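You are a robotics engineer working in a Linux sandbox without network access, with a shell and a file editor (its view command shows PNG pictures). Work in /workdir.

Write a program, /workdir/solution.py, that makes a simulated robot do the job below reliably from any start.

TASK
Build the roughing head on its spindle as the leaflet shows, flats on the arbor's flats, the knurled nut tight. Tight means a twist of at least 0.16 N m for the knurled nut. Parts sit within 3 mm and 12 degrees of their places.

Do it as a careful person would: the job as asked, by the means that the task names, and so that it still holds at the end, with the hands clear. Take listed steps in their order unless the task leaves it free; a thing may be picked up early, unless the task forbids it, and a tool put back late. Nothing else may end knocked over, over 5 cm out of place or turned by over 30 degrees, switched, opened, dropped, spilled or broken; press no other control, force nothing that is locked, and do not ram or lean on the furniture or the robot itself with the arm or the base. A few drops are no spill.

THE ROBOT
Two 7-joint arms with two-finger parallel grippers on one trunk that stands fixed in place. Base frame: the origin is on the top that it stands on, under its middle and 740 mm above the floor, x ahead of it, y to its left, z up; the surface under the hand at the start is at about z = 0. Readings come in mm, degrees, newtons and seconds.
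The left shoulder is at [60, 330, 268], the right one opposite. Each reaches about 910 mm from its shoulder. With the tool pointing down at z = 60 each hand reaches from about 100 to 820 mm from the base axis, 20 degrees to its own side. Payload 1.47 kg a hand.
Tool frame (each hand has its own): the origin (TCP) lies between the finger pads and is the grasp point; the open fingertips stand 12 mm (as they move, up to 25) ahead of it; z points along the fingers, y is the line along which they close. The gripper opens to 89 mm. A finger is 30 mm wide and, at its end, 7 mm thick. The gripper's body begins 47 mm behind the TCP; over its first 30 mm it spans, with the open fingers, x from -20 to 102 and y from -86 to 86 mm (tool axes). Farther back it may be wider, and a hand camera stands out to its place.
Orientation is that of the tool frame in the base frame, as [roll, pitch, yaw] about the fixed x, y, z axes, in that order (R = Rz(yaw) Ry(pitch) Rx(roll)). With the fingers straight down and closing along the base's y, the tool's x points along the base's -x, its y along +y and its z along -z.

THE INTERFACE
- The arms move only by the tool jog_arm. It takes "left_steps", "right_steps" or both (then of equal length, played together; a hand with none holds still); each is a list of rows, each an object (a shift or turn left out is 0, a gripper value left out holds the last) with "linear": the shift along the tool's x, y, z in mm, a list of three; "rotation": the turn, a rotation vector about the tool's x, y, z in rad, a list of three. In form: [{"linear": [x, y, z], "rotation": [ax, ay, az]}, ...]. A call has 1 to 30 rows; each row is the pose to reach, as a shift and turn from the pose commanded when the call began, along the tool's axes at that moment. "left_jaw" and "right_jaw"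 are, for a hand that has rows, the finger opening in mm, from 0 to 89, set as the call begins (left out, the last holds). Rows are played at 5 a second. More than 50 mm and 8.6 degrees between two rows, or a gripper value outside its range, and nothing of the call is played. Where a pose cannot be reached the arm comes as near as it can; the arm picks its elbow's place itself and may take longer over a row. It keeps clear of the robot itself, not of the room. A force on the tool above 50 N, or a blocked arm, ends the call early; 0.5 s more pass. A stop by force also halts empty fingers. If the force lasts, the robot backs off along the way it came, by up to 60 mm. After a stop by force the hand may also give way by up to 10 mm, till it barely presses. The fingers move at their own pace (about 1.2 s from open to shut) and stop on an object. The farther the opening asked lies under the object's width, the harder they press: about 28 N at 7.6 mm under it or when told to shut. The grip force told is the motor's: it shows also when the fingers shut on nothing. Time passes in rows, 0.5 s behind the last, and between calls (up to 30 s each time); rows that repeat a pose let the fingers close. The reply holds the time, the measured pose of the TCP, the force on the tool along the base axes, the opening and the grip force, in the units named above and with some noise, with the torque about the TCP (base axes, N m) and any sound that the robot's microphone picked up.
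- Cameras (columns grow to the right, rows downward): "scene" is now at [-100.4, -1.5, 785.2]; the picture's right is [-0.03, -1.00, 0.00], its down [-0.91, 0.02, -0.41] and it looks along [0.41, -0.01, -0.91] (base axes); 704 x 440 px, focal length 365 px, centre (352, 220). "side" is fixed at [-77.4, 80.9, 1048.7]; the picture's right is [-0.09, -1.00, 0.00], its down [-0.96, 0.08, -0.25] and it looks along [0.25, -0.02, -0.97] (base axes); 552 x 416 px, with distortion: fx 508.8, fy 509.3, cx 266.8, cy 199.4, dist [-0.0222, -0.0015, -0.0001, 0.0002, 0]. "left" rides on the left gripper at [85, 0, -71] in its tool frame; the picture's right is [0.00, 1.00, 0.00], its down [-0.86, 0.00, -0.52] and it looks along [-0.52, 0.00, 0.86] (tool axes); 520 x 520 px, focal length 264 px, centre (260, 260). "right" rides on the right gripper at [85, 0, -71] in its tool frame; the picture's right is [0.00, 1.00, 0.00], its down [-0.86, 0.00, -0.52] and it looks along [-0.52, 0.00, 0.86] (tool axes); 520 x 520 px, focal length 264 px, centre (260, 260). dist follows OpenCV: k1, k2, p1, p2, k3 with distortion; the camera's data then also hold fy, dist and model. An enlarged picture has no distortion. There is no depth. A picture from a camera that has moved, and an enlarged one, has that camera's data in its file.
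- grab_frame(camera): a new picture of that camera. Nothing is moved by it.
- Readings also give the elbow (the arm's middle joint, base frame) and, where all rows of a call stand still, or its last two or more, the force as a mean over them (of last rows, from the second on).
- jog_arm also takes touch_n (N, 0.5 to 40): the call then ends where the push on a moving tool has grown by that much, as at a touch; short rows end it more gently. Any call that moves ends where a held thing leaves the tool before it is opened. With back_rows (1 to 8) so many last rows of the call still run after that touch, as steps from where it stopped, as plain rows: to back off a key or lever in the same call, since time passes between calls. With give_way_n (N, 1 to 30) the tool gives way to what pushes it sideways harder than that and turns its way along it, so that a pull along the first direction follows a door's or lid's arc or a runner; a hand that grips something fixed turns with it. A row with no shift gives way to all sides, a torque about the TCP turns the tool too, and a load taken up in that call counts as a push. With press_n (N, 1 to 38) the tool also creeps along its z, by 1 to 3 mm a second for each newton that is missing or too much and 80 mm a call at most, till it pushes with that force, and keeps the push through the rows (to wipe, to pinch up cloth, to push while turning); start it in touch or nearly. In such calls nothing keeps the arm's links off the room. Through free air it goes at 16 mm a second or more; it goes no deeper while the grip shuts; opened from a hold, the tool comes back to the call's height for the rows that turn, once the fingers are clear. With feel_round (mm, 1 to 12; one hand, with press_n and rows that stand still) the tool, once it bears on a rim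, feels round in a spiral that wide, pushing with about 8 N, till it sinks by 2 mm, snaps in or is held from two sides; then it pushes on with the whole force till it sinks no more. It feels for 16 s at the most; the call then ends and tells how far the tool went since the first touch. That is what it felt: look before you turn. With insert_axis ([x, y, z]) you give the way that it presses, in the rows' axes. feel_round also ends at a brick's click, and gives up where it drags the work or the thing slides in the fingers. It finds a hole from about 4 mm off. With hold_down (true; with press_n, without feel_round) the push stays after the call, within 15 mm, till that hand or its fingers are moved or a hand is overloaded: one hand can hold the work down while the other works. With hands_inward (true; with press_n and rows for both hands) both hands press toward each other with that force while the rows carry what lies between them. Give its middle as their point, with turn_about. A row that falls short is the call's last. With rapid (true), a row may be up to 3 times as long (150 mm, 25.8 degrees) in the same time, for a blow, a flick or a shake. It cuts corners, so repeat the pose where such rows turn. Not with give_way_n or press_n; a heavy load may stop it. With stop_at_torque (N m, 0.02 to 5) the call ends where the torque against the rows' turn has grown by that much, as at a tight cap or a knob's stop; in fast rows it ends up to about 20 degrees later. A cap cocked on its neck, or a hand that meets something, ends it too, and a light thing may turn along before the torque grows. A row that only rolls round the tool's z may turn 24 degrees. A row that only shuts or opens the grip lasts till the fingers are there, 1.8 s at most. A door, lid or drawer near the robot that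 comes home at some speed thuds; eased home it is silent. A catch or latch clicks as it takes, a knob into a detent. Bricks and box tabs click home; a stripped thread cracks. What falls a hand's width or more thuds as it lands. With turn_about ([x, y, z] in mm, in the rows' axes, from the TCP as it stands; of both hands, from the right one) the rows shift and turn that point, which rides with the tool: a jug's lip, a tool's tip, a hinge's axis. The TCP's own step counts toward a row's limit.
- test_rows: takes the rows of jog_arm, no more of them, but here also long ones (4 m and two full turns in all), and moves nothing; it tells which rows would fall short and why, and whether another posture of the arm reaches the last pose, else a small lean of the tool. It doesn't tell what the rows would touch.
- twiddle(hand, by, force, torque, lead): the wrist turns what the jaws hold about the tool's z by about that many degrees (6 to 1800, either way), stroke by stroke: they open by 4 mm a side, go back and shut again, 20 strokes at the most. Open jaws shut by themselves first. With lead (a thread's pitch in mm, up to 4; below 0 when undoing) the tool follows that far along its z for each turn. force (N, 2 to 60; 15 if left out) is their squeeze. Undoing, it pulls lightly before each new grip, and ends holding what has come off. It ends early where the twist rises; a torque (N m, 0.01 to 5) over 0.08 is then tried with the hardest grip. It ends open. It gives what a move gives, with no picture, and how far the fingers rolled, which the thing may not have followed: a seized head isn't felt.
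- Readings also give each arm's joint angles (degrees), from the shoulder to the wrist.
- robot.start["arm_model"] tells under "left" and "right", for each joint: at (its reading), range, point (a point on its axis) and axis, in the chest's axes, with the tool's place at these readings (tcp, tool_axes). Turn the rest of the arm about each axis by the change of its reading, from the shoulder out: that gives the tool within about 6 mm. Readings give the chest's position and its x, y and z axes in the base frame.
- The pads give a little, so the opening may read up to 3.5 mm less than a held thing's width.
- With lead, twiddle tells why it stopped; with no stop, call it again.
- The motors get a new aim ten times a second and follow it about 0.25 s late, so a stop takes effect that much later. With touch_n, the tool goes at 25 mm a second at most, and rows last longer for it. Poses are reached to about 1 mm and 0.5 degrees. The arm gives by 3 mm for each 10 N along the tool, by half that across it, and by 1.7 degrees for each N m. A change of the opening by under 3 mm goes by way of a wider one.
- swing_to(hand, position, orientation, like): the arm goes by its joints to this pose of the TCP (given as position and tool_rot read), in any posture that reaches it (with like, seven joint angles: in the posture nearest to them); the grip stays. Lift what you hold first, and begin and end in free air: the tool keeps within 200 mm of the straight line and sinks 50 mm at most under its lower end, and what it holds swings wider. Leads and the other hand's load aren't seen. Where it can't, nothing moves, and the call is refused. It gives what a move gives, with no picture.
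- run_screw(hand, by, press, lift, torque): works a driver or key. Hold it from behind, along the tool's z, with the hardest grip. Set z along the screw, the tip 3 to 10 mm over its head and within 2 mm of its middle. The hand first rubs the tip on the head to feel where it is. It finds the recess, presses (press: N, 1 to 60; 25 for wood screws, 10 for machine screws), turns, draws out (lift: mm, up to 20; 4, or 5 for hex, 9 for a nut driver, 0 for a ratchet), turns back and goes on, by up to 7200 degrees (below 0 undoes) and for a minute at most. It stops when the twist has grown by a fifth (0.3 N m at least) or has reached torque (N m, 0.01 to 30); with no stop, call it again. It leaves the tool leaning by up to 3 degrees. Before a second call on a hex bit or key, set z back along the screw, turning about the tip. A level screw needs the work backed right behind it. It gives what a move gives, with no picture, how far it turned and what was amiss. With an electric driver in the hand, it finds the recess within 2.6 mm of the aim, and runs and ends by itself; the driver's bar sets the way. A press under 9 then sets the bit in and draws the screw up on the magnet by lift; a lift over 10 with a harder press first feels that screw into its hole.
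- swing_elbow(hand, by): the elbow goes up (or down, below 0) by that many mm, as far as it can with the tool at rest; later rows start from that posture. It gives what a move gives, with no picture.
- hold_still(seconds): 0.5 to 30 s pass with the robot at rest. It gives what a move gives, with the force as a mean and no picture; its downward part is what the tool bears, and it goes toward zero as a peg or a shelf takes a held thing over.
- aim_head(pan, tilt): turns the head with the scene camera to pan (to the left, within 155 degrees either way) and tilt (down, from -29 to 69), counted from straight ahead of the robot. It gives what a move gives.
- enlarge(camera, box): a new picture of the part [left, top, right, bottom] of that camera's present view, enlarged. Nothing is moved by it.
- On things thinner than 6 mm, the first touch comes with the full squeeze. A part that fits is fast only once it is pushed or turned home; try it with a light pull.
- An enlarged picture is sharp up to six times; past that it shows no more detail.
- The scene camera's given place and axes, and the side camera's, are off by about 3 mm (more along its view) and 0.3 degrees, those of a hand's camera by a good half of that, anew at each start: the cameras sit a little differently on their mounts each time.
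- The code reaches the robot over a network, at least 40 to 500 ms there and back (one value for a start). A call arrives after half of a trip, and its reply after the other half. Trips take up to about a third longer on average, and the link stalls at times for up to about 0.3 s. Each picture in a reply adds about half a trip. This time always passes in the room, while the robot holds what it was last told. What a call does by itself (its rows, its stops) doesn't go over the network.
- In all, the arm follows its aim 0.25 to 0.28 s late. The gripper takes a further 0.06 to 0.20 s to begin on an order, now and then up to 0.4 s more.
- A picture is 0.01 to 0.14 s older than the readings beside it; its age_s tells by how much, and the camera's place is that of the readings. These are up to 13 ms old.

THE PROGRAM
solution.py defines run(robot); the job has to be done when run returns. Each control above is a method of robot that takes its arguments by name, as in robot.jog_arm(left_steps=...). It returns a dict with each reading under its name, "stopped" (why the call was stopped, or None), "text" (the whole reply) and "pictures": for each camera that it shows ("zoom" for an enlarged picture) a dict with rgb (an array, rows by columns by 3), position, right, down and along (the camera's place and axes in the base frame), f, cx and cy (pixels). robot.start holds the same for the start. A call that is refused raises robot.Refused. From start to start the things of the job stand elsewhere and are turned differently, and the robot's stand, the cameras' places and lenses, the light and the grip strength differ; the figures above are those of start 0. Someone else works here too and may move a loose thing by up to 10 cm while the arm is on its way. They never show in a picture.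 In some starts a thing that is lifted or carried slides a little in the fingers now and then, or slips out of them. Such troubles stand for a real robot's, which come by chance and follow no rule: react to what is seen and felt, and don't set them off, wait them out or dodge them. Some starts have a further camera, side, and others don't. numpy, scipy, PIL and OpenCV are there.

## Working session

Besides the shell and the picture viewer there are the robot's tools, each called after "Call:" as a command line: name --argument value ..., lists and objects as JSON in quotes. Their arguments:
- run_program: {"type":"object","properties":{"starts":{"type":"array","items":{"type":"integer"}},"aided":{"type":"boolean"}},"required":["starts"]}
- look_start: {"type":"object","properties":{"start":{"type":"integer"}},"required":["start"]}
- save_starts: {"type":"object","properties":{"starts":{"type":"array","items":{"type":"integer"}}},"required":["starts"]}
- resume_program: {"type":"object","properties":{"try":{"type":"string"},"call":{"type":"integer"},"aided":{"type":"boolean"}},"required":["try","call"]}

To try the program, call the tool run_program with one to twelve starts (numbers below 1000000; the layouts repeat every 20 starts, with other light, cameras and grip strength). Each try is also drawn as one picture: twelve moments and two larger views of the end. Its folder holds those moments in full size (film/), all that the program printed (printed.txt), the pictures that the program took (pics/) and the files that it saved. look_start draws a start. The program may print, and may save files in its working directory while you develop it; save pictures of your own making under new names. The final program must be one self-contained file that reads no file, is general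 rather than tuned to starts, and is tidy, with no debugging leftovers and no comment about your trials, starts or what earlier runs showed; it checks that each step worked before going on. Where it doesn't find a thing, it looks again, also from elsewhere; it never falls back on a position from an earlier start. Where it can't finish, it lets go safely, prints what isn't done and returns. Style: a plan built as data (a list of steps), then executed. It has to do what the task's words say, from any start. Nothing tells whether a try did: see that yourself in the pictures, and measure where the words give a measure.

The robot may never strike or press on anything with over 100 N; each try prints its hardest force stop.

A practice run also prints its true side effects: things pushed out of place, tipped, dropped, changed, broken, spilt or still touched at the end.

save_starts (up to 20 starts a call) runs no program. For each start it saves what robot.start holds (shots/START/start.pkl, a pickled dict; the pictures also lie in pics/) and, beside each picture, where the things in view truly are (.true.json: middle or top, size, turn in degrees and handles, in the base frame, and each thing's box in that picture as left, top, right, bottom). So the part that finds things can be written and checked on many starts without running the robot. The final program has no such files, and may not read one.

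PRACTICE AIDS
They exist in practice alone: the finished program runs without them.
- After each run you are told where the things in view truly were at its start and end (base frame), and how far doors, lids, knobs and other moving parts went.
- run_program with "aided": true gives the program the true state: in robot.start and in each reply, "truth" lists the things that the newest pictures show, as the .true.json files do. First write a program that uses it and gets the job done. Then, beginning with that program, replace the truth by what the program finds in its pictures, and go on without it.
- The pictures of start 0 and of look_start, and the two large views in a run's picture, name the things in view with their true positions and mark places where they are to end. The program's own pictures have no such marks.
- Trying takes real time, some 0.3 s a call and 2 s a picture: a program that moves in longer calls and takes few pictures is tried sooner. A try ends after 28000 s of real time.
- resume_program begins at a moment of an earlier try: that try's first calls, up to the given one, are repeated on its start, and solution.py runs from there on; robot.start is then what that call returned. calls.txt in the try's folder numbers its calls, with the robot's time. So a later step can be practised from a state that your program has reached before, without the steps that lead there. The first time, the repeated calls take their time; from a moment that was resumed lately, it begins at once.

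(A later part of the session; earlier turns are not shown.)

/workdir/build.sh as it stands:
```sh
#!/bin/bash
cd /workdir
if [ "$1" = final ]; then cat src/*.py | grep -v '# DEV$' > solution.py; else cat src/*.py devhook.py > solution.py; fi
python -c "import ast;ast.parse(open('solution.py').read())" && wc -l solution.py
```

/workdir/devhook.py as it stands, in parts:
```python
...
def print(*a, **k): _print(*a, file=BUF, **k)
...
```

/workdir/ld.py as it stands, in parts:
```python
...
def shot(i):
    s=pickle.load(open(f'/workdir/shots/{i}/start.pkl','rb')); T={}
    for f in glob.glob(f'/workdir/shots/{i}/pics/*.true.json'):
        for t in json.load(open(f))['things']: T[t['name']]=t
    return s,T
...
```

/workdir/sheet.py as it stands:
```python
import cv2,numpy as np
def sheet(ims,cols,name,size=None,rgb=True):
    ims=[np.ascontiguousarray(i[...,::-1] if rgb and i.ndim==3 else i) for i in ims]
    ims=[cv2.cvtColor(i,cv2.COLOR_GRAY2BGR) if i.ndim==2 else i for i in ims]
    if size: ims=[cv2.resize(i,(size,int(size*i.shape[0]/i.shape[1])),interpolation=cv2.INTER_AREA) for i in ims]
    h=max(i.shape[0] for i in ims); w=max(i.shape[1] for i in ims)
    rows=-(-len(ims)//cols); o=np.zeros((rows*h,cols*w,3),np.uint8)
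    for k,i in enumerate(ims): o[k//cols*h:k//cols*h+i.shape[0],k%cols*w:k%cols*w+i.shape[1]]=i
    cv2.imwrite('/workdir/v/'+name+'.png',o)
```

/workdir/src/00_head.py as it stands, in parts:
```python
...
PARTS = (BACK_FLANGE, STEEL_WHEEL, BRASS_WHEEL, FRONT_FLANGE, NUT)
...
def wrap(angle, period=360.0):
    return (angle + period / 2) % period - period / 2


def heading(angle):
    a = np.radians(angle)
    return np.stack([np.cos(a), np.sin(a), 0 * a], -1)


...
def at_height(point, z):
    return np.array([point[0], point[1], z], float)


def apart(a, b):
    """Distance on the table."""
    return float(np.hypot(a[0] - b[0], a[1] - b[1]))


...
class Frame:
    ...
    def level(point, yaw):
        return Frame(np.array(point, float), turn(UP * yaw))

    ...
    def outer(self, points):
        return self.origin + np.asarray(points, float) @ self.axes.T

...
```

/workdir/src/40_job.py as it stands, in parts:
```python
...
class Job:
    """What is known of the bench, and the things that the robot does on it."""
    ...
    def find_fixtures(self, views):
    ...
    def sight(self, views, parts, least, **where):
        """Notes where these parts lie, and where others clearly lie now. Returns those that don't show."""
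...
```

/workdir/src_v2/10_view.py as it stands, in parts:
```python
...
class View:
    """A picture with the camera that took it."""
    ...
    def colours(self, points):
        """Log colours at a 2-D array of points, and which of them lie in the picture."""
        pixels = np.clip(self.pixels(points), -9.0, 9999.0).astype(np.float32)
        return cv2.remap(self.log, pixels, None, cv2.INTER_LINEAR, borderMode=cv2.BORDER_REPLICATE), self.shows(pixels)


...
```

```bash
cd /workdir && cat > t20.py <<'E'
from ld import *
class R: pass
ref={}
for i in list(range(20))+[int(a) for a in range(300,340)]:
    s,T=shot(i); r=R(); r.start=s; j=Job(r)
    vs=[View(s['pictures'][n]) for n in ('scene','left','right')]
    ok=j.find_fixtures(vs)
    if not ok: print(i,'no fixtures'); continue
    if i<20: ref[i]=(j.spindle,j.leaflet); continue
    miss=j.sight(vs,PARTS,0.6)
    err={p.name[:5]:round(apart(q,T[p.name]['centre'])) for p,q in j.places.items() if p.name in T and apart(q,T[p.name]['centre'])>12}
    a,b=ref.get(i%20,(j.spindle,j.leaflet))
    print(i,'spindle d%.0f %.0f'%(apart(a.origin,j.spindle.origin),wrap(a.yaw-j.spindle.yaw,180)),'leaf d%.0f %.0f'%(apart(b.origin,j.leaflet.origin),wrap(b.yaw-j.leaflet.yaw)),'miss',[p.name[:5] for p in miss],'WRONG' if err else '',err or '')
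E
time python t20.py
```

```text
300 spindle d6 0 leaf d0 0 miss []  
301 spindle d6 0 leaf d0 -3 miss ['back ']  
302 spindle d4 0 leaf d0 3 miss []  
303 spindle d12 0 leaf d8 0 miss ['front']  
304 spindle d6 0 leaf d8 0 miss ['knurl']  
305 spindle d4 0 leaf d8 0 miss []  
306 spindle d4 0 leaf d0 -3 miss []  
307 spindle d0 0 leaf d8 3 miss []  
308 spindle d0 0 leaf d6 -3 miss []  
309 spindle d6 0 leaf d6 0 miss []  
310 spindle d6 10 leaf d0 0 miss ['front']  
311 spindle d4 0 leaf d8 -3 miss []  
312 spindle d6 0 leaf d13 0 miss ['knurl']  
313 spindle d4 0 leaf d8 3 miss []  
314 spindle d6 -10 leaf d8 0 miss []  
315 spindle d4 0 leaf d6 3 miss []  
316 spindle d4 10 leaf d0 0 miss []  
317 spindle d4 0 leaf d6 0 miss []  
318 spindle d4 0 leaf d8 3 miss []  
319 spindle d4 0 leaf d6 -6 miss []  
320 spindle d4 0 leaf d6 3 miss ['knurl']  
321 spindle d4 0 leaf d12 -3 miss ['back ', 'knurl']  
322 spindle d4 0 leaf d8 3 miss []  
323 spindle d4 0 leaf d8 0 miss []  
324 spindle d4 0 leaf d8 0 miss []  
325 spindle d0 0 leaf d13 3 miss []  
326 spindle d6 0 leaf d0 0 miss []  
327 spindle d0 0 leaf d6 0 miss []  
328 spindle d4 0 leaf d8 0 miss ['steel', 'front']  
329 spindle d4 0 leaf d6 0 miss []  
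330 spindle d4 0 leaf d0 0 miss []  
331 spindle d4 0 leaf d13 -3 miss []  
332 spindle d6 -10 leaf d8 0 miss ['knurl']  
333 spindle d6 0 leaf d0 3 miss []  
334 spindle d4 0 leaf d0 0 miss []  
335 spindle d8 -10 leaf d6 0 miss []  
336 spindle d6 0 leaf d6 3 miss []  
337 spindle d9 0 leaf d8 0 miss []  
338 spindle d4 0 leaf d13 3 miss []  
339 spindle d4 0 leaf d8 -6 miss ['knurl']  
real	8m3.427s
user	7m52.295s
sys	0m11.207s
```

```bash
cd /workdir && ./build.sh
```

```text
1541 solution.py
```

Call:
run_program --starts '[237,238,239,240,241,242,243,244,245,246,247,248]'

```text
start 237: the program ran to its end; ended at 447 s after 170 calls; force stops 0; side effects: none; picture: runs/034_start237/film.png
truly, at the start (base frame, mm): back flange middle [129.0, -135.0, 6.0], turned -33.0 degrees; steel wire wheel middle [243.0, -307.0, 7.0], turned 76.0 degrees; brass wire wheel middle [200.0, 49.0, 7.0], turned 32.0 degrees; front flange middle [297.0, 88.0, 6.0], turned 22.0 degrees; knurled nut middle [377.0, -147.0, 8.0], turned 13.0 degrees; leaflet middle [556.0, -75.0, 133.0], turned -83.0 degrees; parts bin middle [600.0, -550.0, 35.0], turned -87.0 degrees
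truly, at the end (base frame, mm): back flange middle [290.0, -100.0, 76.0], turned -90.0 degrees; steel wire wheel middle [290.0, -100.0, 88.0], turned 89.0 degrees; brass wire wheel middle [290.0, -99.0, 101.0], turned 90.0 degrees; front flange middle [290.0, -100.0, 113.0], turned 91.0 degrees; knurled nut middle [290.0, -100.0, 127.0], turned 136.0 degrees
The roughing head is built and its nut is tight. cpu 72

start 238: the program ran to its end; ended at 1449 s after 563 calls; force stops 0; side effects: none; picture: runs/034_start238/film.png
truly, at the start (base frame, mm): back flange middle [416.0, 323.0, 6.0], turned -146.0 degrees; steel wire wheel middle [251.0, 314.0, 7.0], turned 8.0 degrees; brass wire wheel middle [165.0, 213.0, 7.0], turned 135.0 degrees; front flange middle [303.0, -154.0, 6.0], turned 72.0 degrees; knurled nut middle [216.0, -81.0, 8.0], turned 85.0 degrees; leaflet middle [578.0, 211.0, 133.0], turned -86.0 degrees; parts bin middle [600.0, -250.0, 35.0], turned -87.0 degrees
truly, at the end (base frame, mm): back flange middle [290.0, 199.0, 76.0], turned 89.0 degrees; steel wire wheel middle [290.0, 200.0, 88.0], turned 90.0 degrees; brass wire wheel middle [290.0, 199.0, 101.0], turned 89.0 degrees; front flange middle [290.0, 200.0, 113.0], turned 90.0 degrees; knurled nut middle [290.0, 200.0, 127.0], turned -27.0 degrees
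Setback: the part slipped out of the fingers
Setback: the part slipped out of the fingers
TUMBLED#37 knurl m0.55 [194. -86.   9.] tilt 179 None 
Setback: the fingers didn't get hold of the knurled nut
TUMBLED#42 knurl m0.52 [165.   1.   9.] tilt 180 None 
Setback: the part slipped out of the fingers
TUMBLED#51 knurl m0.38 [249.  65.  15.] tilt 90 None 
TUMBLED#55 knurl m0.31 [223.  61.  15.] tilt 91 None 
Setback: the part slipped out of the fingers
TUMBLED#60 knurl m0.53 [227.  57.  10.] tilt 179 None 
TUMBLED#64 knurl m0.25 [340.  28.  14.] tilt 90 None 
Setback: the part slipped out of the fingers
TUMBLED#73 knurl m0.54 [ 357. -141.    9.] tilt 178 None 
Setback: the part slipped out of the fingers
TUMBLED#82 knurl m0.61 [ 483. -206.    9.] tilt 180 None 
TUMBLED#86 knurl m0.39 [ 283. -124.   16.] tilt 90 None 
The roughing head is built and its nut is tight. cpu 305

start 239: the program ran to its end; ended at 504 s after 168 calls; force stops 0; side effects: none; picture: runs/034_start239/film.png
truly, at the start (base frame, mm): back flange middle [322.0, 104.0, 6.0], turned -121.0 degrees; steel wire wheel middle [480.0, -168.0, 7.0], turned -105.0 degrees; brass wire wheel middle [219.0, -104.0, 7.0], turned -149.0 degrees; front flange middle [400.0, -396.0, 6.0], turned -178.0 degrees; knurled nut middle [199.0, -203.0, 8.0], turned -52.0 degrees; leaflet middle [638.0, -130.0, 133.0], turned -87.0 degrees
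truly, at the end (base frame, mm): back flange middle [340.0, -199.0, 76.0], turned -89.0 degrees; steel wire wheel middle [340.0, -200.0, 88.0], turned 90.0 degrees; brass wire wheel middle [340.0, -199.0, 101.0], turned -90.0 degrees; front flange middle [340.0, -199.0, 113.0], turned -90.0 degrees; knurled nut middle [340.0, -200.0, 127.0], turned -19.0 degrees
Setback: the part slipped out of the fingers
Setback: the part slipped out of the fingers
The roughing head is built and its nut is tight. cpu 70

start 240: the program ran to its end; ended at 524 s after 193 calls; force stops 0; side effects: none; picture: runs/034_start240/film.png
truly, at the start (base frame, mm): back flange middle [139.0, 224.0, 6.0], turned -109.0 degrees; steel wire wheel middle [299.0, 47.0, 7.0], turned -162.0 degrees; brass wire wheel middle [275.0, 293.0, 7.0], turned -64.0 degrees; front flange middle [51.0, -160.0, 6.0], turned 101.0 degrees; knurled nut middle [166.0, -123.0, 8.0], turned 132.0 degrees; leaflet middle [497.0, 119.0, 133.0], turned -91.0 degrees
truly, at the end (base frame, mm): back flange middle [190.0, 100.0, 76.0], turned -87.0 degrees; steel wire wheel middle [190.0, 101.0, 88.0], turned -90.0 degrees; brass wire wheel middle [190.0, 100.0, 101.0], turned -91.0 degrees; front flange middle [190.0, 100.0, 113.0], turned 89.0 degrees; knurled nut middle [190.0, 100.0, 127.0], turned -148.0 degrees
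Setback: the fingers didn't get hold of the front flange
The roughing head is built and its nut is tight. cpu 79

start 241: the program ran to its end; ended at 505 s after 182 calls; force stops 0; side effects: none; picture: runs/034_start241/film.png
truly, at the start (base frame, mm): back flange middle [88.0, -201.0, 6.0], turned 109.0 degrees; steel wire wheel middle [336.0, -212.0, 7.0], turned -30.0 degrees; brass wire wheel middle [179.0, 22.0, 7.0], turned -161.0 degrees; front flange middle [237.0, -293.0, 6.0], turned -162.0 degrees; knurled nut middle [144.0, -125.0, 8.0], turned -66.0 degrees; leaflet middle [522.0, -48.0, 133.0], turned -88.0 degrees
truly, at the end (base frame, mm): back flange middle [240.0, -149.0, 76.0], turned 92.0 degrees; steel wire wheel middle [240.0, -149.0, 88.0], turned -92.0 degrees; brass wire wheel middle [240.0, -150.0, 101.0], turned -89.0 degrees; front flange middle [240.0, -150.0, 113.0], turned -90.0 degrees; knurled nut middle [240.0, -150.0, 127.0], turned -117.0 degrees
Setback: the fingers didn't get hold of the back flange
The roughing head is built and its nut is tight. cpu 74

start 242: the program ran to its end; ended at 391 s after 131 calls; force stops 0; side effects: none; picture: runs/034_start242/film.png
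truly, at the start (base frame, mm): back flange middle [373.0, -53.0, 6.0], turned -94.0 degrees; steel wire wheel middle [342.0, -282.0, 7.0], turned -32.0 degrees; brass wire wheel middle [164.0, -134.0, 7.0], turned 104.0 degrees; front flange middle [283.0, -492.0, 6.0], turned -8.0 degrees; knurled nut middle [386.0, -464.0, 8.0], turned -155.0 degrees; leaflet middle [570.0, -42.0, 133.0], turned -86.0 degrees; parts bin middle [600.0, -600.0, 35.0], turned -87.0 degrees
truly, at the end (base frame, mm): back flange middle [290.0, -149.0, 76.0], turned -94.0 degrees; steel wire wheel middle [290.0, -149.0, 88.0], turned -92.0 degrees; brass wire wheel middle [290.0, -150.0, 101.0], turned 87.0 degrees; front flange middle [290.0, -150.0, 113.0], turned 88.0 degrees; knurled nut middle [290.0, -150.0, 127.0], turned -26.0 degrees
The roughing head is built and its nut is tight. cpu 44

start 243: the program ran to its end; ended at 501 s after 177 calls; force stops 0; side effects: none; picture: runs/034_start243/film.png
truly, at the start (base frame, mm): back flange middle [177.0, -43.0, 6.0], turned 96.0 degrees; steel wire wheel middle [183.0, -317.0, 7.0], turned 165.0 degrees; brass wire wheel middle [306.0, -275.0, 7.0], turned 12.0 degrees; front flange middle [222.0, -194.0, 6.0], turned -11.0 degrees; knurled nut middle [421.0, -320.0, 8.0], turned -33.0 degrees; leaflet middle [531.0, 5.0, 133.0], turned -106.0 degrees; parts bin middle [600.0, -550.0, 35.0], turned -87.0 degrees
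truly, at the end (base frame, mm): back flange middle [290.0, -100.0, 76.0], turned 87.0 degrees; steel wire wheel middle [290.0, -100.0, 88.0], turned -91.0 degrees; brass wire wheel middle [290.0, -99.0, 101.0], turned 90.0 degrees; front flange middle [290.0, -99.0, 113.0], turned 92.0 degrees; knurled nut middle [290.0, -100.0, 127.0], turned 82.0 degrees
The roughing head is built and its nut is tight. cpu 68

start 244: the program ran to its end; ended at 688 s after 245 calls; force stops 0; side effects: none; picture: runs/034_start244/film.png
truly, at the start (base frame, mm): back flange middle [149.0, -177.0, 6.0], turned -2.0 degrees; steel wire wheel middle [53.0, -113.0, 7.0], turned -15.0 degrees; brass wire wheel middle [320.0, 131.0, 7.0], turned -160.0 degrees; front flange middle [363.0, -278.0, 6.0], turned 69.0 degrees; knurled nut middle [230.0, -375.0, 8.0], turned -95.0 degrees; leaflet middle [550.0, -117.0, 133.0], turned -90.0 degrees; parts bin middle [550.0, -550.0, 35.0], turned -87.0 degrees
truly, at the end (base frame, mm): back flange middle [240.0, -99.0, 76.0], turned 90.0 degrees; steel wire wheel middle [240.0, -100.0, 88.0], turned 89.0 degrees; brass wire wheel middle [240.0, -100.0, 101.0], turned -91.0 degrees; front flange middle [240.0, -100.0, 113.0], turned 90.0 degrees; knurled nut middle [240.0, -100.0, 127.0], turned 8.0 degrees
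Setback: the part slipped out of the fingers
Setback: the part slipped out of the fingers
Setback: the fingers didn't get hold of the brass wire wheel
Setback: the part slipped out of the fingers
The roughing head is built and its nut is tight. cpu 110

start 245: the program ran to its end; ended at 585 s after 217 calls; force stops 0; side effects: none; picture: runs/034_start245/film.png
truly, at the start (base frame, mm): back flange middle [407.0, -42.0, 6.0], turned 157.0 degrees; steel wire wheel middle [190.0, 14.0, 7.0], turned 25.0 degrees; brass wire wheel middle [231.0, 161.0, 7.0], turned 44.0 degrees; front flange middle [185.0, -159.0, 6.0], turned -76.0 degrees; knurled nut middle [258.0, -324.0, 8.0], turned -42.0 degrees; leaflet middle [587.0, -104.0, 133.0], turned -85.0 degrees
truly, at the end (base frame, mm): back flange middle [290.0, -100.0, 76.0], turned -90.0 degrees; steel wire wheel middle [290.0, -100.0, 88.0], turned -92.0 degrees; brass wire wheel middle [290.0, -100.0, 101.0], turned 90.0 degrees; front flange middle [290.0, -99.0, 113.0], turned -92.0 degrees; knurled nut middle [290.0, -100.0, 127.0], turned 94.0 degrees
Setback: the part slipped out of the fingers
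Setback: the part slipped out of the fingers
Setback: the part slipped out of the fingers
Setback: the part slipped out of the fingers
The roughing head is built and its nut is tight. cpu 101

start 246: the program ran to its end; ended at 534 s after 181 calls; force stops 0; side effects: none; picture: runs/034_start246/film.png
truly, at the start (base frame, mm): back flange middle [374.0, 162.0, 6.0], turned -33.0 degrees; steel wire wheel middle [289.0, 21.0, 7.0], turned -82.0 degrees; brass wire wheel middle [172.0, 251.0, 7.0], turned 56.0 degrees; front flange middle [264.0, 310.0, 6.0], turned -142.0 degrees; knurled nut middle [376.0, -15.0, 8.0], turned 1.0 degrees; leaflet middle [556.0, 184.0, 133.0], turned -88.0 degrees
truly, at the end (base frame, mm): back flange middle [290.0, 199.0, 76.0], turned -92.0 degrees; steel wire wheel middle [290.0, 200.0, 88.0], turned -91.0 degrees; brass wire wheel middle [290.0, 199.0, 101.0], turned 89.0 degrees; front flange middle [290.0, 199.0, 113.0], turned 89.0 degrees; knurled nut middle [290.0, 200.0, 127.0], turned 89.0 degrees
Setback: the right hand didn't get to its place: the arm fell short
The roughing head is built and its nut is tight. cpu 83

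start 247: the program ran to its end; ended at 493 s after 151 calls; force stops 0; side effects: none; picture: runs/034_start247/film.png
truly, at the start (base frame, mm): back flange middle [368.0, -148.0, 6.0], turned -80.0 degrees; steel wire wheel middle [175.0, -212.0, 7.0], turned -146.0 degrees; brass wire wheel middle [377.0, 12.0, 7.0], turned 29.0 degrees; front flange middle [296.0, -245.0, 6.0], turned 79.0 degrees; knurled nut middle [402.0, -264.0, 8.0], turned 151.0 degrees; leaflet middle [551.0, -32.0, 133.0], turned -92.0 degrees; parts bin middle [600.0, -550.0, 35.0], turned -87.0 degrees
truly, at the end (base frame, mm): back flange middle [290.0, -100.0, 76.0], turned 94.0 degrees; steel wire wheel middle [290.0, -99.0, 88.0], turned 88.0 degrees; brass wire wheel middle [290.0, -100.0, 101.0], turned 90.0 degrees; front flange middle [290.0, -100.0, 113.0], turned 86.0 degrees; knurled nut middle [290.0, -100.0, 127.0], turned -77.0 degrees
The roughing head is built and its nut is tight. cpu 69

start 248: the program ran to its end; ended at 508 s after 187 calls; force stops 0; side effects: none; picture: runs/034_start248/film.png
truly, at the start (base frame, mm): back flange middle [196.0, 118.0, 6.0], turned -27.0 degrees; steel wire wheel middle [140.0, -239.0, 7.0], turned 101.0 degrees; brass wire wheel middle [377.0, -235.0, 7.0], turned -122.0 degrees; front flange middle [132.0, -130.0, 6.0], turned 172.0 degrees; knurled nut middle [210.0, -13.0, 8.0], turned 45.0 degrees; leaflet middle [590.0, -85.0, 133.0], turned -94.0 degrees; parts bin middle [600.0, -550.0, 35.0], turned -87.0 degrees
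truly, at the end (base frame, mm): back flange middle [290.0, -100.0, 76.0], turned -92.0 degrees; steel wire wheel middle [290.0, -99.0, 88.0], turned 90.0 degrees; brass wire wheel middle [290.0, -100.0, 101.0], turned -90.0 degrees; front flange middle [290.0, -100.0, 113.0], turned 89.0 degrees; knurled nut middle [290.0, -100.0, 127.0], turned 47.0 degrees
Setback: the fingers didn't get hold of the back flange
The roughing head is built and its nut is tight. cpu 84
```

```bash
cd /workdir; grep -n -B4 -A1 "slipped out" runs/034_start238/trace.txt | cut -c1-190 | head -50; echo ----; grep -n -B7 -A6 "fell short" runs/034_start246/trace.txt | cut -c1-210
```

```text
46-  106.6 l n4 [283.5 291.7 183.4] tw-25 e[0.3 0.7 -1.6] J-2/-37/15 F[0 0 -1] T0.02 o57.5
47-> set_down
48-  114.2 l n7 [381.5 362.8 185.9] tw-0 e[1.2 -0.7 0.9] J-17/-14/11 F[0 0 1] T-0.04 o50.8 heard: thud
49-  115.3 l n4 [380.4 362.8 184.1] tw-0 e[33. 2.9 132.7] J-17/-14/10 F[-1 1 -1] T0.00 o45.9 STOP 1: the held thing left the tool
50:Setback: the part slipped out of the fingers
51-  117.2 l n3 jaw=89 [381.3 363. 185.3] tw-0 e[0.9 0.2 1.2] J-17/-14/10 F[0 0 0] T0.01 o88.8
--
147-  302.7 l n1 [215.9 -80.5 28.1] tw0 e[-0. -0.3 0. ] J36/18/31 F[0 -1 0] T0.03 o49.8
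148-  304.7 l n3 jaw=18 [215.9 -80.6 28.1] tw0 e[0. -0.1 0. ] J36/18/31 F[0 0 0] T-0.01 o27.4
149-  306.3 l n4 [215.6 -81. 186.5] tw0 e[-0.7 -0.2 1.5] J30/-3/37 F[0 0 0] T-0.01 o17.7
150-  307.6 l n17 [215.7 -80.7 186.1] tw0 e[-74.7 -281.6 -1.8] J31/-3/37 F[0 0 -1] T0.00 o17.7 STOP 1: the held thing left the tool
151:Setback: the part slipped out of the fingers
152-  310.0 l n3 jaw=89 [215.7 -80.9 186.2] tw0 e[0. -0.2 0.1] J31/-3/37 F[0 1 0] T-0.01 o88.8
--
202-> set_down
203-  482.0 r n21 [356. -4.2 183.4] tw101 e[-1.2 -0. -1.6] J-5/32/31 JOINTS [-5.3, 32.0, 31.8, 106.0, 39.0, 92.1, -135.9] F[0 -1 -1] T0.01 o29.7
204-  483.6 r n4 [284.7 40.4 45. ] tw91 e[1.2 0.3 -2.6] J2/44/31 JOINTS [2.2, 44.6, 31.9, 115.2, 40.5, 70.3, -145.6] F[-1 1 0] T0.01 o29.7
205-  486.1 r n10 touch=4 [273. 45.8 29.6] tw89 e[2.9 -2.3 8. ] J3/46/32 JOINTS [3.2, 46.5, 32.1, 116.0, 40.9, 67.7, -146.7] F[-1 0 -1] T-0.02 o17.9 STOP 9: the held thing left the tool
206:Setback: the part slipped out of the fingers
207-  487.9 r n5 [355.9 -3.6 184.6] tw102 e[-0.3 0.7 -0.4] J-7/32/34 JOINTS [-7.2, 32.1, 34.0, 106.6, 38.6, 91.1, -135.7] F[0 0 0] T-0.02 o17.9
--
268-> grip knurled nut  
269-  709.4 r n8 touch=7 [217.5 48. 29.4] tw-0 e[0.6 0.6 -0.2] J160/-38/-107 F[0 -2 -1] T0.02 o50.0
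270-  711.4 r n3 jaw=18 [217.5 47.9 29.5] tw-0 e[0. -0.1 0.1] J160/-38/-107 F[1 0 0] T-0.01 o27.5
271-  713.8 r n5 [178.2 -43.7 184.3] tw-1 e[-2.3 -1.7 -0.7] J87/-65/-37 F[0 0 0] T-0.01 o17.9 STOP 5: the held thing left the tool
272:Setback: the part slipped out of the fingers
273-  716.2 r n3 jaw=89 [178.4 -43.6 184.3] tw-1 e[0.2 0.1 0. ] J87/-65/-37 F[0 -1 0] T0.00 o88.6
--
317-  858.2 r n8 touch=7 [347.8 36.3 30.8] tw-10 e[-1.5 -0.3 1.1] J-88/-58/122 F[0 0 0] T0.03 o50.5
318-  859.2 r n1 [349.9 36.7 29.7] tw-10 e[0.6 0.1 -0. ] J-88/-59/122 F[0 0 0] T0.02 o50.5
319-  861.2 r n3 jaw=18 [349.8 36.5 29.9] tw-10 e[-0.1 -0.2 0.2] J-88/-59/122 F[1 1 0] T0.01 o27.5
320-  863.6 r n5 [416.1 99.8 176.3] tw-8 e[-5.9 -1.4 -8.7] J-123/-66/142 F[0 0 0] T-0.04 o17.8 STOP 5: the held thing left the tool
321:Setback: the part slipped out of the fingers
322-  864.8 r n1 [416.1 100. 176.7] tw-8 e[-4. -3.5 -8.3] J-124/-67/143 JOINTS [-124.2, -67.8, 143.8, 22.8, 32.6, 126.6, -0.2] F[0 0 0] T0.02 o17.8 right hand out of reach, approached as far
--
362-  995.4 r n3 jaw=18 [363.4 -136.4 31.5] tw0 e[0.1 0. 0.1] J-15/22/48 F[1 0 0] T-0.01 o27.8
363-  997.0 r n4 [409.7 -107.6 183.8] tw0 e[-0.8 -1.9 -1.2] J-17/12/53 F[0 0 -1] T0.04 o27.8
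364-> set_down
365-  1004.8 r n19 [346.2 -51.3 185.4] tw-52 e[61.7 -54.3 0.4] J65/-18/-11 F[0 0 0] T-0.02 o17.8 STOP 11: the held thing left the tool heard: thud
366:Setback: the part slipped out of the fingers
367-  1007.2 r n3 jaw=89 [347.1 -52.1 185.6] tw-52 e[0.9 -0.8 0.2] J65/-18/-11 F[0 0 0] T-0.02 o88.6
----
105-  226.6 l n3 jaw=74 [290.7 199.4 117. ] tw13 e[0. 0. 0.] J-5/-39/37 F[0 0 0] T0.02 o73.6
106-  227.9 l n2 [291.4 198.3 184.7] tw14 e[0.6 -1.4 -0.3] J-5/-46/31 F[0 0 0] T-0.03 o73.6
107-   HEIGHT#25 brass wire wheel 93.0 [93.    0.66  0.19]
108-  237.2 l n14 [281.7 643.1 477.9] tw-0 e[3.7 1.9 -2.1] J-44/-11/-8 F[0 0 0] T-0.02 o73.6
109-   grasp right yaw 73 lean 0 [260. 312.  11.] tilt 0
110-  243.4 r n24 jaw=56 [257.4 157.7 237.6] tw-0 e[-5.5 0.7 4.6] J-46/-53/85 F[1 0 -1] T-0.01 o56.0
111-  245.1 r n4 jaw=56 [265.6 313.1 182.4] tw0 e[5.6 1.1 -2.6] J-79/-65/107 F[2 1 0] T0.03 o56.0
112:Setback: the right hand didn't get to its place: the arm fell short
113-  251.6 r n24 [277.9 -488.4 430.9] tw0 e[1.9 -2.1 -0.7] J-65/-38/16 F[0 0 0] T-0.01 o56.0
114-  253.2 r n4 [273.7 -638.5 478.7] tw0 e[-4.3 2.9 -1.3] J-72/-13/13 F[0 0 0] T0.02 o56.0
115-   grasp left yaw 55 lean 20 [260. 312.  11.] tilt 0
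116-  261.2 l n10 jaw=56 [294.6 358.9 186.1] tw48 e[0.1 -2.2 1.1] J-32/-32/13 F[0 0 0] T0.01 o55.5
117-   SIGHT#26 front 2.09 [264. 310.]
118-   SIGHT#27 knurl 0.17 [134. 316.]
```

```bash
cd /workdir && for s in 240 241 248 244; do echo == $s; grep -n -B5 -A12 "didn't get hold" runs/034_start$s/trace.txt | cut -c1-170; done
```

```text
== 240
125-  275.8 r n8 touch=7 [251.3 -92.4 74.9] tw0 e[-1.3 -0.9 -0.7] J15/-18/38 F[1 0 -1] T0.00 o55.3
126-   FIT#26 front flange [250.43 -89.29  12.14] yaw 119.7 tilt [-0.6   0.58] met 1.00 0.97 sup 1.70  
127-> grip front flange  
128-  278.9 r n7 touch=7 [250.6 -90.2 26.4] tw0 e[0.6 -0.4 0.8] J10/-5/43 F[-1 0 -1] T0.00 o55.3
129-  280.6 r n3 jaw=24 [250.7 -90.2 26.4] tw0 e[0.1 0. 0. ] J10/-5/43 F[0 1 0] T0.02 o23.6
130:Setback: the fingers didn't get hold of the front flange
131-  282.2 r n3 jaw=35.6 [250.7 -90.2 26.4] tw0 e[0. 0. 0.] J10/-4/43 F[0 1 0] T-0.02 o35.8
132-  283.5 r n4 [249.4 -90.3 185.6] tw0 e[-1.7 -0.1 0.6] J16/-35/32 F[1 0 1] T-0.02 o35.8
133-   grasp right yaw 21 lean 0 [252.61 -91.51  11.  ] tilt 0
134-  291.6 r n5 jaw=56 [252.9 -90.6 184. ] tw-30 e[0.3 0.9 -1. ] J10/-37/37 F[0 -1 -1] T0.00 o55.7
135-   SIGHT#27 front 1.06 [ 243. -188.]
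136-   SIGHT#28 knurl 1.53 [ 167. -122.]
137-   grasp right yaw 38 lean 0 [ 242.61 -187.51   11.  ] tilt 0
138-  299.3 r n3 jaw=56 [243.3 -188.2 183.9] tw0 e[0.7 -0.7 -1.1] J14/-52/20 F[0 0 -1] T-0.02 o55.7
139-   SIGHT#29 front 2.04 [ 241. -190.]
140-   SIGHT#30 knurl 2.02 [ 167. -122.]
141-  304.5 r n8 touch=7 [240.6 -189.4 76.1] tw0 e[-0. 0.1 0.5] J17/-37/27 F[0 0 0] T0.03 o55.7
142-   FIT#31 front flange [ 241.37 -189.75   11.98] yaw 125.4 tilt [-0.53 -0.12] met 0.98 1.00 sup 1.64  
== 241
19-   FIT#5 back flange [  89.12 -200.12   11.75] yaw 109.3 tilt [-0.27 -0.49] met 0.98 1.00 sup 1.77  
20-> grip back flange  
21-  58.0 r n8 touch=7 [91.5 -198.6 29.6] tw-10 e[1.2 -1.2 0.6] J33/-23/46 F[0 0 1] T0.01 o63.8
22-  58.9 r n1 [90.7 -196.8 28.7] tw-11 e[0.4 0.6 -0.3] J33/-23/47 F[0 1 0] T0.00 o63.8
23-  60.9 r n3 jaw=32 [90.7 -196.7 28.9] tw-11 e[0. 0.1 0.2] J33/-23/47 F[0 -1 0] T0.00 o31.8
24:Setback: the fingers didn't get hold of the back flange
25-  62.6 r n3 jaw=43.8 [90.7 -196.7 28.9] tw-11 e[0. 0. 0.] J33/-23/47 F[0 0 0] T0.01 o44.3
26-  64.3 r n5 [119.6 -126.8 185.4] tw-7 e[-1.4 0.4 0.4] J30/-32/36 F[0 1 0] T0.01 o44.3
27-   grasp right yaw 67 lean 26 [  92. -196.   11.] tilt 0
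28-  68.5 r n1 jaw=64 [124. -122.1 184.3] tw-7 e[0.2 0.3 -0.7] J30/-31/37 F[-1 0 0] T0.01 o64.1
29-   SIGHT#6 back  0.94 [  10. -220.] steel 0.01 [ -22. -346.] brass 0.00 [ 144. -122.] front 0.00 [ 226. -286.]
30-   SIGHT#7 knurl 1.55 [ 142. -126.]
31-   grasp right yaw 144 lean 32 [  10. -220.   11.] tilt 0
32-  75.9 r n23 jaw=64 [-72.8 -162. 184.8] tw17 e[0.8 -1.6 -0.2] J68/-41/59 F[0 0 1] T-0.05 o64.1
33-   SIGHT#8 back  2.15 [   4. -222.] steel 0.02 [ -12. -308.] brass 0.00 [ -10. -360.] front 0.00 [ 154. -126.]
34-   SIGHT#9 knurl 1.48 [ 156. -120.]
35-  82.1 r n9 touch=7 [-25.6 -200.4 79.6] tw21 e[0.1 0.4 0.5] J71/-40/66 F[0 0 0] T0.01 o64.1
36-   FIT#10 back flange [   4.71 -224.08   12.47] yaw 107.8 tilt [-0.    0.07] met 1.00 0.94 sup 1.66  
== 248
19-   FIT#5 back flange [195.6  118.39  11.53] yaw 152.4 tilt [-0.22 -0.12] met 1.00 0.81 sup 1.71  
20-> grip back flange  
21-  60.0 r n7 touch=7 [194.6 119.1 24.5] tw-0 e[-0.9 1. -0.3] J25/29/47 F[0 0 1] T0.04 o64.2
22-  60.9 r n1 [195.3 117.9 25.6] tw-0 e[-0.2 -0.2 0.8] J25/29/47 F[-1 0 0] T0.00 o64.2
23-  62.9 r n3 jaw=32 [195.4 117.9 25.6] tw-0 e[0.1 0. 0. ] J25/29/47 F[1 0 0] T-0.01 o31.9
24:Setback: the fingers didn't get hold of the back flange
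25-  65.0 r n3 jaw=43.9 [195.4 117.9 25.6] tw-0 e[0. 0. 0.] J25/29/47 F[0 0 0] T0.03 o43.8
26-  66.5 r n4 [198.3 116.2 184.8] tw0 e[3.9 -2.3 -0.2] J3/6/70 F[0 -1 0] T-0.03 o43.8
27-   grasp right yaw 43 lean 0 [198. 120.  11.] tilt 0
28-  72.5 r n5 jaw=64 [195.9 121.4 184.9] tw-30 e[-2.1 1.4 -0.1] J9/7/65 F[0 0 0] T0.00 o63.8
29-   SIGHT#6 back  1.08 [140.  70.] steel 0.01 [214. -12.] brass 0.00 [210. -16.] front 0.00 [210. -10.]
30-   SIGHT#7 knurl 1.57 [210. -14.]
31-   grasp right yaw 59 lean 0 [140.  70.  11.] tilt 0
32-  79.5 r n3 jaw=64 [137.8 71.3 182.3] tw-20 e[-2.2 1.3 -2.7] J16/-17/60 F[0 0 0] T0.01 o63.8
33-   SIGHT#8 back  2.16 [138.  72.] steel 0.01 [226.   0.] brass 0.00 [226.   0.] front 0.00 [ 18. -80.]
34-   SIGHT#9 knurl 1.75 [208. -12.]
35-  85.2 r n8 touch=7 [137.4 72.3 77.4] tw-20 e[-0.6 0.3 2.6] J10/10/68 F[0 0 0] T0.02 o63.8
36-   FIT#10 back flange [136.92  70.25  11.42] yaw 152.3 tilt [-0.2  -0.05] met 0.98 0.84 sup 1.60  
== 244
119-  310.6 r n8 touch=7 [322. 127.2 72.1] tw1 e[-0. -0.8 -0.4] J53/23/7 F[0 0 -1] T0.00 o77.9
120-   FIT#28 brass wire wheel [320.13 130.96  14.12] yaw 20.9 tilt [-0.59  0.16] met 1.00 0.94 sup 1.67  
121-> grip brass wire wheel  
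122-  314.5 r n7 touch=7 [320.1 131.3 22.2] tw0 e[0.4 1. -0.3] J54/29/6 F[1 1 0] T0.02 o77.9
123-  316.6 r n3 jaw=46 [320.1 131.2 23.4] tw0 e[0. -0.1 1.2] J54/28/6 F[0 1 2] T-0.05 o46.5
124:Setback: the fingers didn't get hold of the brass wire wheel
125-  318.5 r n3 jaw=58.5 [320.4 131.1 22.6] tw0 e[0.3 -0.1 -0.8] J54/29/6 F[0 1 0] T0.01 o58.5
126-  320.2 r n4 [319.4 129.6 184.1] tw0 e[-0.2 -1.3 -0.9] J52/13/9 F[0 0 0] T-0.03 o57.9
127-   grasp right yaw 30 lean 0 [322. 128.  13.] tilt 0
128-  329.0 r n5 jaw=78 [322.5 129.3 186. ] tw-30 e[0.5 1.3 1. ] J54/13/6 F[-1 -1 0] T-0.01 o78.2
129-   SIGHT#29 brass 1.04 [332.  70.] front 0.01 [326.  70.]
130-   SIGHT#30 knurl 0.08 [470.  98.]
131-   grasp right yaw 56 lean 0 [332.  70.  13.] tilt 0
132-  339.2 r n4 jaw=78 [331.4 69.6 183.9] tw0 e[-0.6 -0.4 -1.1] J48/5/7 F[0 0 0] T0.01 o78.2
133-   SIGHT#31 brass 2.09 [328.  68.] front 0.01 [336.  76.]
134-   SIGHT#32 knurl 0.21 [276. -32.]
135-  345.4 r n8 touch=7 [329.3 66.7 73.8] tw-0 e[1.3 -1.3 1.3] J48/15/7 F[0 0 0] T0.00 o78.2
136-   FIT#33 brass wire wheel [330.42  70.14  14.18] yaw 19.6 tilt [-0.48  0.22] met 1.00 0.94 sup 1.64  
```

```bash
cd /workdir && sed -n 203,345p runs/034_start238/trace.txt | grep -v "SIGHT\|FIT#" | sed 's/ e\[[^]]*\]//; s/ F\[.*T[-0-9.]*//; s/JOINTS \[[^]]*\]//' | cut -c1-130
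```

```text
  482.0 r n21 [356. -4.2 183.4] tw101 J-5/32/31  o29.7
  483.6 r n4 [284.7 40.4 45. ] tw91 J2/44/31  o29.7
  486.1 r n10 touch=4 [273. 45.8 29.6] tw89 J3/46/32 OP 9: the held thing left the tool
Setback: the part slipped out of the fingers
  487.9 r n5 [355.9 -3.6 184.6] tw102 J-7/32/34  o17.9
  490.3 r n3 jaw=89 [355.9 -3.4 184.1] tw102 J-7/32/34  o88.9
  496.6 r n24 [302.1 -449.5 392.9] tw31 J-67/-56/13 o88.9
  499.4 r n10 [279.5 -641.4 479.5] tw-1 J-98/-14/34 o88.9
  504.0 l n15 jaw=46 [290. 199.2 188.7] tw0 J-26/-61/46 o45.8
   HEIGHT#44 knurled nut None [135.75   0.04   0.  ]
  507.1 l n8 jaw=46 [290.8 201.2 186.7] tw-50 J-16/-52/39 o45.8
   HEIGHT#45 knurled nut None [132.5    0.1    0.03]
> search 
  513.5 l n21 [280.3 639.4 481.6] tw0 J-77/-12/18 o45.8
  526.2 l n7 jaw=89 [413.8 459.9 358. ] tw-0 J-61/-35/29 o88.5
  529.4 l n8 jaw=89 [403.7 168.7 361.9] tw0 J-38/-44/41 o88.5
  532.6 l n7 jaw=89 [220.3 -15.1 360.6] tw0 J-12/-54/45 o88.5
  538.3 l n21 [275.9 643.4 476.3] tw-0 J-58/-12/2 o88.5
  541.6 r n7 jaw=89 [416.1 -459.9 360.5] tw0 J-77/-41/38 o88.9
  544.8 r n8 jaw=89 [404.1 -168.9 359.1] tw0 J-50/-52/45 o88.9
  548.6 r n7 jaw=89 [221.9 13.3 360.3] tw0 J-23/-63/46 o88.9
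  568.4 r n21 [276.4 -639.5 479.6] tw0 J-73/-12/14 o88.9
   grasp left yaw -53 lean 0 [258.  64.  16.] tilt 0
  573.4 l n19 jaw=50 [258.3 63.4 188.8] tw-0 J-11/-46/56 o49.9
  579.3 l n8 touch=7 [261.6 67.2 77.3] tw-1 J-19/-35/76 o49.9
  582.3 l n3 [261.3 67.6 185.1] tw-1 J-10/-46/55 o49.9
  586.0 l n8 [261.6 67.3 186.4] tw-51 J0/-37/48 o49.9
  590.9 l n16 [260.5 67.6 185. ] tw49 J-18/-55/60 o49.9
TUMBLED#51 knurl m0.38 [249.  65.  15.] tilt 90 None 
  608.0 l n16 [276.8 643.9 477.8] tw-1 J-54/-11/0 o49.9
   grasp right yaw 5 lean -14 [241.18  63.89  15.21] tilt 90
  613.9 r n19 jaw=50 [203.4 61.9 186.2] tw-65 J-5/-42/73 o50.0
  619.7 r n8 touch=7 [229.2 60.7 81.1] tw-61 J-23/-38/96 o50.0
> grip knurled nut  
  622.6 r n7 touch=7 [242.9 64.7 31.5] tw-60 J-36/-39/112 o50.0
  623.6 r n1 [241.5 64.5 32.8] tw-60 J-36/-39/111 o50.0
  625.6 r n3 jaw=18 [241.8 64.3 32.6] tw-60 J-36/-39/111 o27.7
  627.2 r n4 [203. 59.1 184.8] tw-64 J-4/-42/72 o27.7
> set_down
  636.7 r n10 [205.5 23. 185.1] tw0 J21/-32/45 o27.7
  638.7 r n4 [214.5 50.5 58.2] tw-0 J-1/6/65 o27.7
  641.8 r n10 touch=4 [218. 54.6 32.4] tw-0 J15/13/44OUCH
  643.6 r n3 jaw=46 [218. 54.5 32.4] tw-0 J15/13/44 o46.0
  646.0 r n4 [204.7 21.2 182.8] tw0 J19/-33/47 o46.0
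  657.3 r n22 [276.9 -642.9 482.4] tw0 J-34/-11/-16 o46.0
   grasp left yaw -89 lean 0 [220.14  58.83  16.  ] tilt 0
  663.2 l n23 jaw=50 [217.9 56.7 183.7] tw-30 J7/-41/47 o49.9
  668.8 l n8 touch=7 [221.2 58.2 78.2] tw-30 J1/-25/62 o49.9
  670.9 l n3 [220.8 58.8 185.2] tw-30 J7/-41/46 o49.9
  674.7 l n8 [219.6 58.3 185.5] tw-80 J18/-35/38 o49.9
  679.5 l n16 [221.1 58.7 184.8] tw20 J-2/-49/54 o49.9
TUMBLED#55 knurl m0.31 [223.  61.  15.] tilt 91 None 
  693.7 l n19 [278.9 643.5 478.1] tw0 J-49/-11/-5 o49.9
   grasp right yaw 67 lean -38 [219.38  53.9   14.54] tilt 91
  700.4 r n22 jaw=50 [178. -41.9 185.7] tw0 J91/-67/-40 o50.0
  706.3 r n9 touch=7 [205.7 19.3 79.8] tw0 J135/-29/-83 o50.0
> grip knurled nut  
  709.4 r n8 touch=7 [217.5 48. 29.4] tw-0 J160/-38/-107 o50.0
  711.4 r n3 jaw=18 [217.5 47.9 29.5] tw-0 J160/-38/-107 o27.5
  713.8 r n5 [178.2 -43.7 184.3] tw-1 J87/-65/-37OP 5: the held thing left the tool
Setback: the part slipped out of the fingers
  716.2 r n3 jaw=89 [178.4 -43.6 184.3] tw-1 J87/-65/-37 o88.6
  728.1 r n22 [280.9 -639.7 479.8] tw-0 J56/-50/-48 o88.6
  731.8 r swing n0 [277.8 -641.8 480. ] tw0 o88.6
   grasp left yaw -28 lean 0 [228.4  60.4  16. ] tilt 0
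  737.3 l n18 jaw=50 [226.5 61.6 186.3] tw30 J-4/-50/54 o49.9
  743.0 l n8 touch=7 [229.8 57.7 77. ] tw30 J-13/-39/75 o49.9
  746.0 l n3 [229.1 58.4 184.3] tw30 J-5/-49/55 o49.9
  749.9 l n8 [230.1 57. 183.9] tw-20 J4/-40/48 o49.9
  754.7 l n16 [228.1 58. 184.5] tw80 J-13/-59/59 o49.9
TUMBLED#60 knurl m0.53 [227.  57.  10.] tilt 179 None 
   grasp left yaw -58 lean 20 [226.94  57.3    1.55] tilt 179
  768.7 l n13 jaw=50 [259.8 3.8 185.8] tw-0 J-41/-21/92 o49.9
  774.0 l n8 touch=7 [239.8 37.8 80.7] tw-0 J-45/-24/102 o49.9
> grip knurled nut  
  776.9 l n7 touch=7 [230.2 50.2 32.4] tw0 J-51/-28/111 o49.9
  777.9 l n1 [230.6 51.5 31.1] tw0 J-51/-28/111 o49.9
  779.9 l n3 jaw=18 [230.6 51.5 31.2] tw-0 J-51/-28/111 o29.2
  781.5 l n4 [259. 6. 186.3] tw-0 J-40/-20/92 o29.2
> set_down
  792.8 l n21 [242.2 -49.2 182.3] tw103 J-59/-29/145  o28.0
  794.4 l n4 [309.6 5.6 48.5] tw91 J-67/-41/146  o28.0
  797.7 l n11 touch=4 [319.2 15.4 23. ] tw89 J-68/-45/146 OUCH
  799.5 l n3 jaw=46 [319.2 15.4 23. ] tw89 J-68/-45/146  o46.1
  801.3 l n5 [239.3 -47.7 186.6] tw103 J-58/-28/144  o46.1
   grasp left yaw -47 lean 0 [338.25  30.13  16.  ] tilt 0
  812.4 l n17 jaw=50 [338. 30.4 183.7] tw-0 J-47/42/106 o50.0
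  818.1 l n8 touch=7 [337.4 25.8 78.4] tw0 J-35/40/85 o50.0
  820.3 l n3 [336.8 25.8 186. ] tw1 J-47/41/106 o50.0
  824.1 l n8 [336.2 26.2 184.6] tw-49 J-43/51/106 o50.0
  828.9 l n16 [337.4 25.9 186.2] tw50 J-53/29/108 o50.0
TUMBLED#64 knurl m0.25 [340.  28.  14.] tilt 90 None 
  840.0 l n17 [276.7 641.2 477.3] tw-0 J-114/59/137 o50.0
  843.3 l swing n0 [277.2 641.1 479.6] tw-0 o50.0
xr-10/38    grasp right yaw 42 lean 32 [345.65  33.1   14.29] tilt 90
  849.3 r n21 jaw=50 [420.5 101.3 182.4] tw-8 J-122/-67/134 o50.5
  855.0 r n9 touch=7 [374.2 57.5 80.7] tw-9 J-94/-58/122 o50.5
> grip knurled nut  
  858.2 r n8 touch=7 [347.8 36.3 30.8] tw-10 J-88/-58/122 o50.5
  859.2 r n1 [349.9 36.7 29.7] tw-10 J-88/-59/122 o50.5
  861.2 r n3 jaw=18 [349.8 36.5 29.9] tw-10 J-88/-59/122 o27.5
  863.6 r n5 [416.1 99.8 176.3] tw-8 J-123/-66/142OP 5: the held thing left the tool
Setback: the part slipped out of the fingers
  864.8 r n1 [416.1 100. 176.7] tw-8 J-124/-67/143  o17.8 right hand out of reach, approached as far as the arm can: row 1 (row 1:
  866.1 r n1 [398.2 77.9 183.7] tw-8 J-108/-55/131 o17.8
  868.5 r n3 jaw=89 [398.1 78.2 183.3] tw-8 J-108/-55/131 o88.6
  874.0 r n20 [275.7 -642.1 483.4] tw0 J-129/45/128 o88.6
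  877.2 r swing n0 [277.7 -641.5 479.7] tw0 o88.6
  881.8 l n15 jaw=46 [290. 202.5 185.7] tw-0 J-26/-60/47 o45.9
   HEIGHT#66 knurled nut None [135.5    0.05   0.  ]
  884.7 l n8 jaw=46 [290. 199.9 184.4] tw-50 J-15/-53/40 o45.9
   HEIGHT#67 knurled nut None [132.25   0.1    0.03]
> search 
  891.0 l n21 [282.6 639.1 479.1] tw1 J-79/-12/20 o45.9
  902.5 l n7 jaw=89 [411.5 462.5 359.2] tw-1 J-62/-35/29 o88.9
  903.6 l n1 jaw=89 [417.7 460.5 361.6] tw-0 J-62/-34/30 o88.9
  906.8 l n8 jaw=89 [404.1 166.8 359.2] tw0 J-38/-44/41 o88.9
  910.5 l n7 jaw=89 [222.6 -15.5 362. ] tw-0 J-13/-54/45 o88.9
  916.8 l n21 [276.9 644.1 480.4] tw-0 J-58/-11/2 o88.9
  919.4 r n7 jaw=89 [417.1 -461.1 358.6] tw-0 J-60/-34/29 o88.6
  922.6 r n8 jaw=89 [402.9 -168.9 363.6] tw0 J-36/-43/40 o88.6
  925.6 r n7 jaw=89 [220. 15.2 359. ] tw-0 J-10/-53/45 o88.6
  941.7 r n21 [281.1 -640.9 480.2] tw-0 J-57/-11/2 o88.6
   grasp left yaw -57 lean 0 [ 360. -140.   16.] tilt 0
```

```bash
cd /workdir && cat > t21.py <<'E'
from ld import *
ims=[]
for i in range(300,320):
    s,T=shot(i); t=T['leaflet']; yaw=t['turn']+90 if 'turn' in t else None
    if i==300: print(t)
    break
E
python t21.py
```

```text
{'name': 'leaflet', 'centre': [497.0, 119.0, 133.0], 'size': [420.0, 193.0, 265.0], 'yaw': -91.0, 'tilt': 0, 'foot_top_z': [0.0, 265.0], 'box': [12, 209, 318, 383]}
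```

```bash
cd /workdir && cat > t21.py <<'E'
from ld import *
ims=[]
for i in range(300,320):
    s,T=shot(i); t=T['leaflet']; yaw=t['yaw']+90
    F=Frame.level(at_height(t['centre'],0)-96.5*heading(yaw),yaw)
    up,ac=np.meshgrid(np.arange(300,0,-1.25),np.arange(-215,215,1.25),indexing='ij'); l=np.radians(28)
    P=F.outer(np.stack([up*np.sin(l),-ac,up*np.cos(l)],-1))
    best=None
    for n in ('scene','left','right'):
        v=View(s['pictures'][n]); c,seen=v.colours(P); im=(np.clip(np.exp(c)-8,0,255)*seen[...,None]).astype(np.uint8)
        g=im[40:200].astype(float); sc=np.abs(np.diff(g,axis=1)).mean()*seen.mean()**2*(g.mean()>70)
        if best is None or sc>best[0]: best=sc,im
    im=best[1].copy(); cv2.putText(im,str(i),(5,20),0,.7,(255,0,0),2); ims.append(im)
sheet(ims,4,'a')
E
python t21.py
```

```text
(no output)
```

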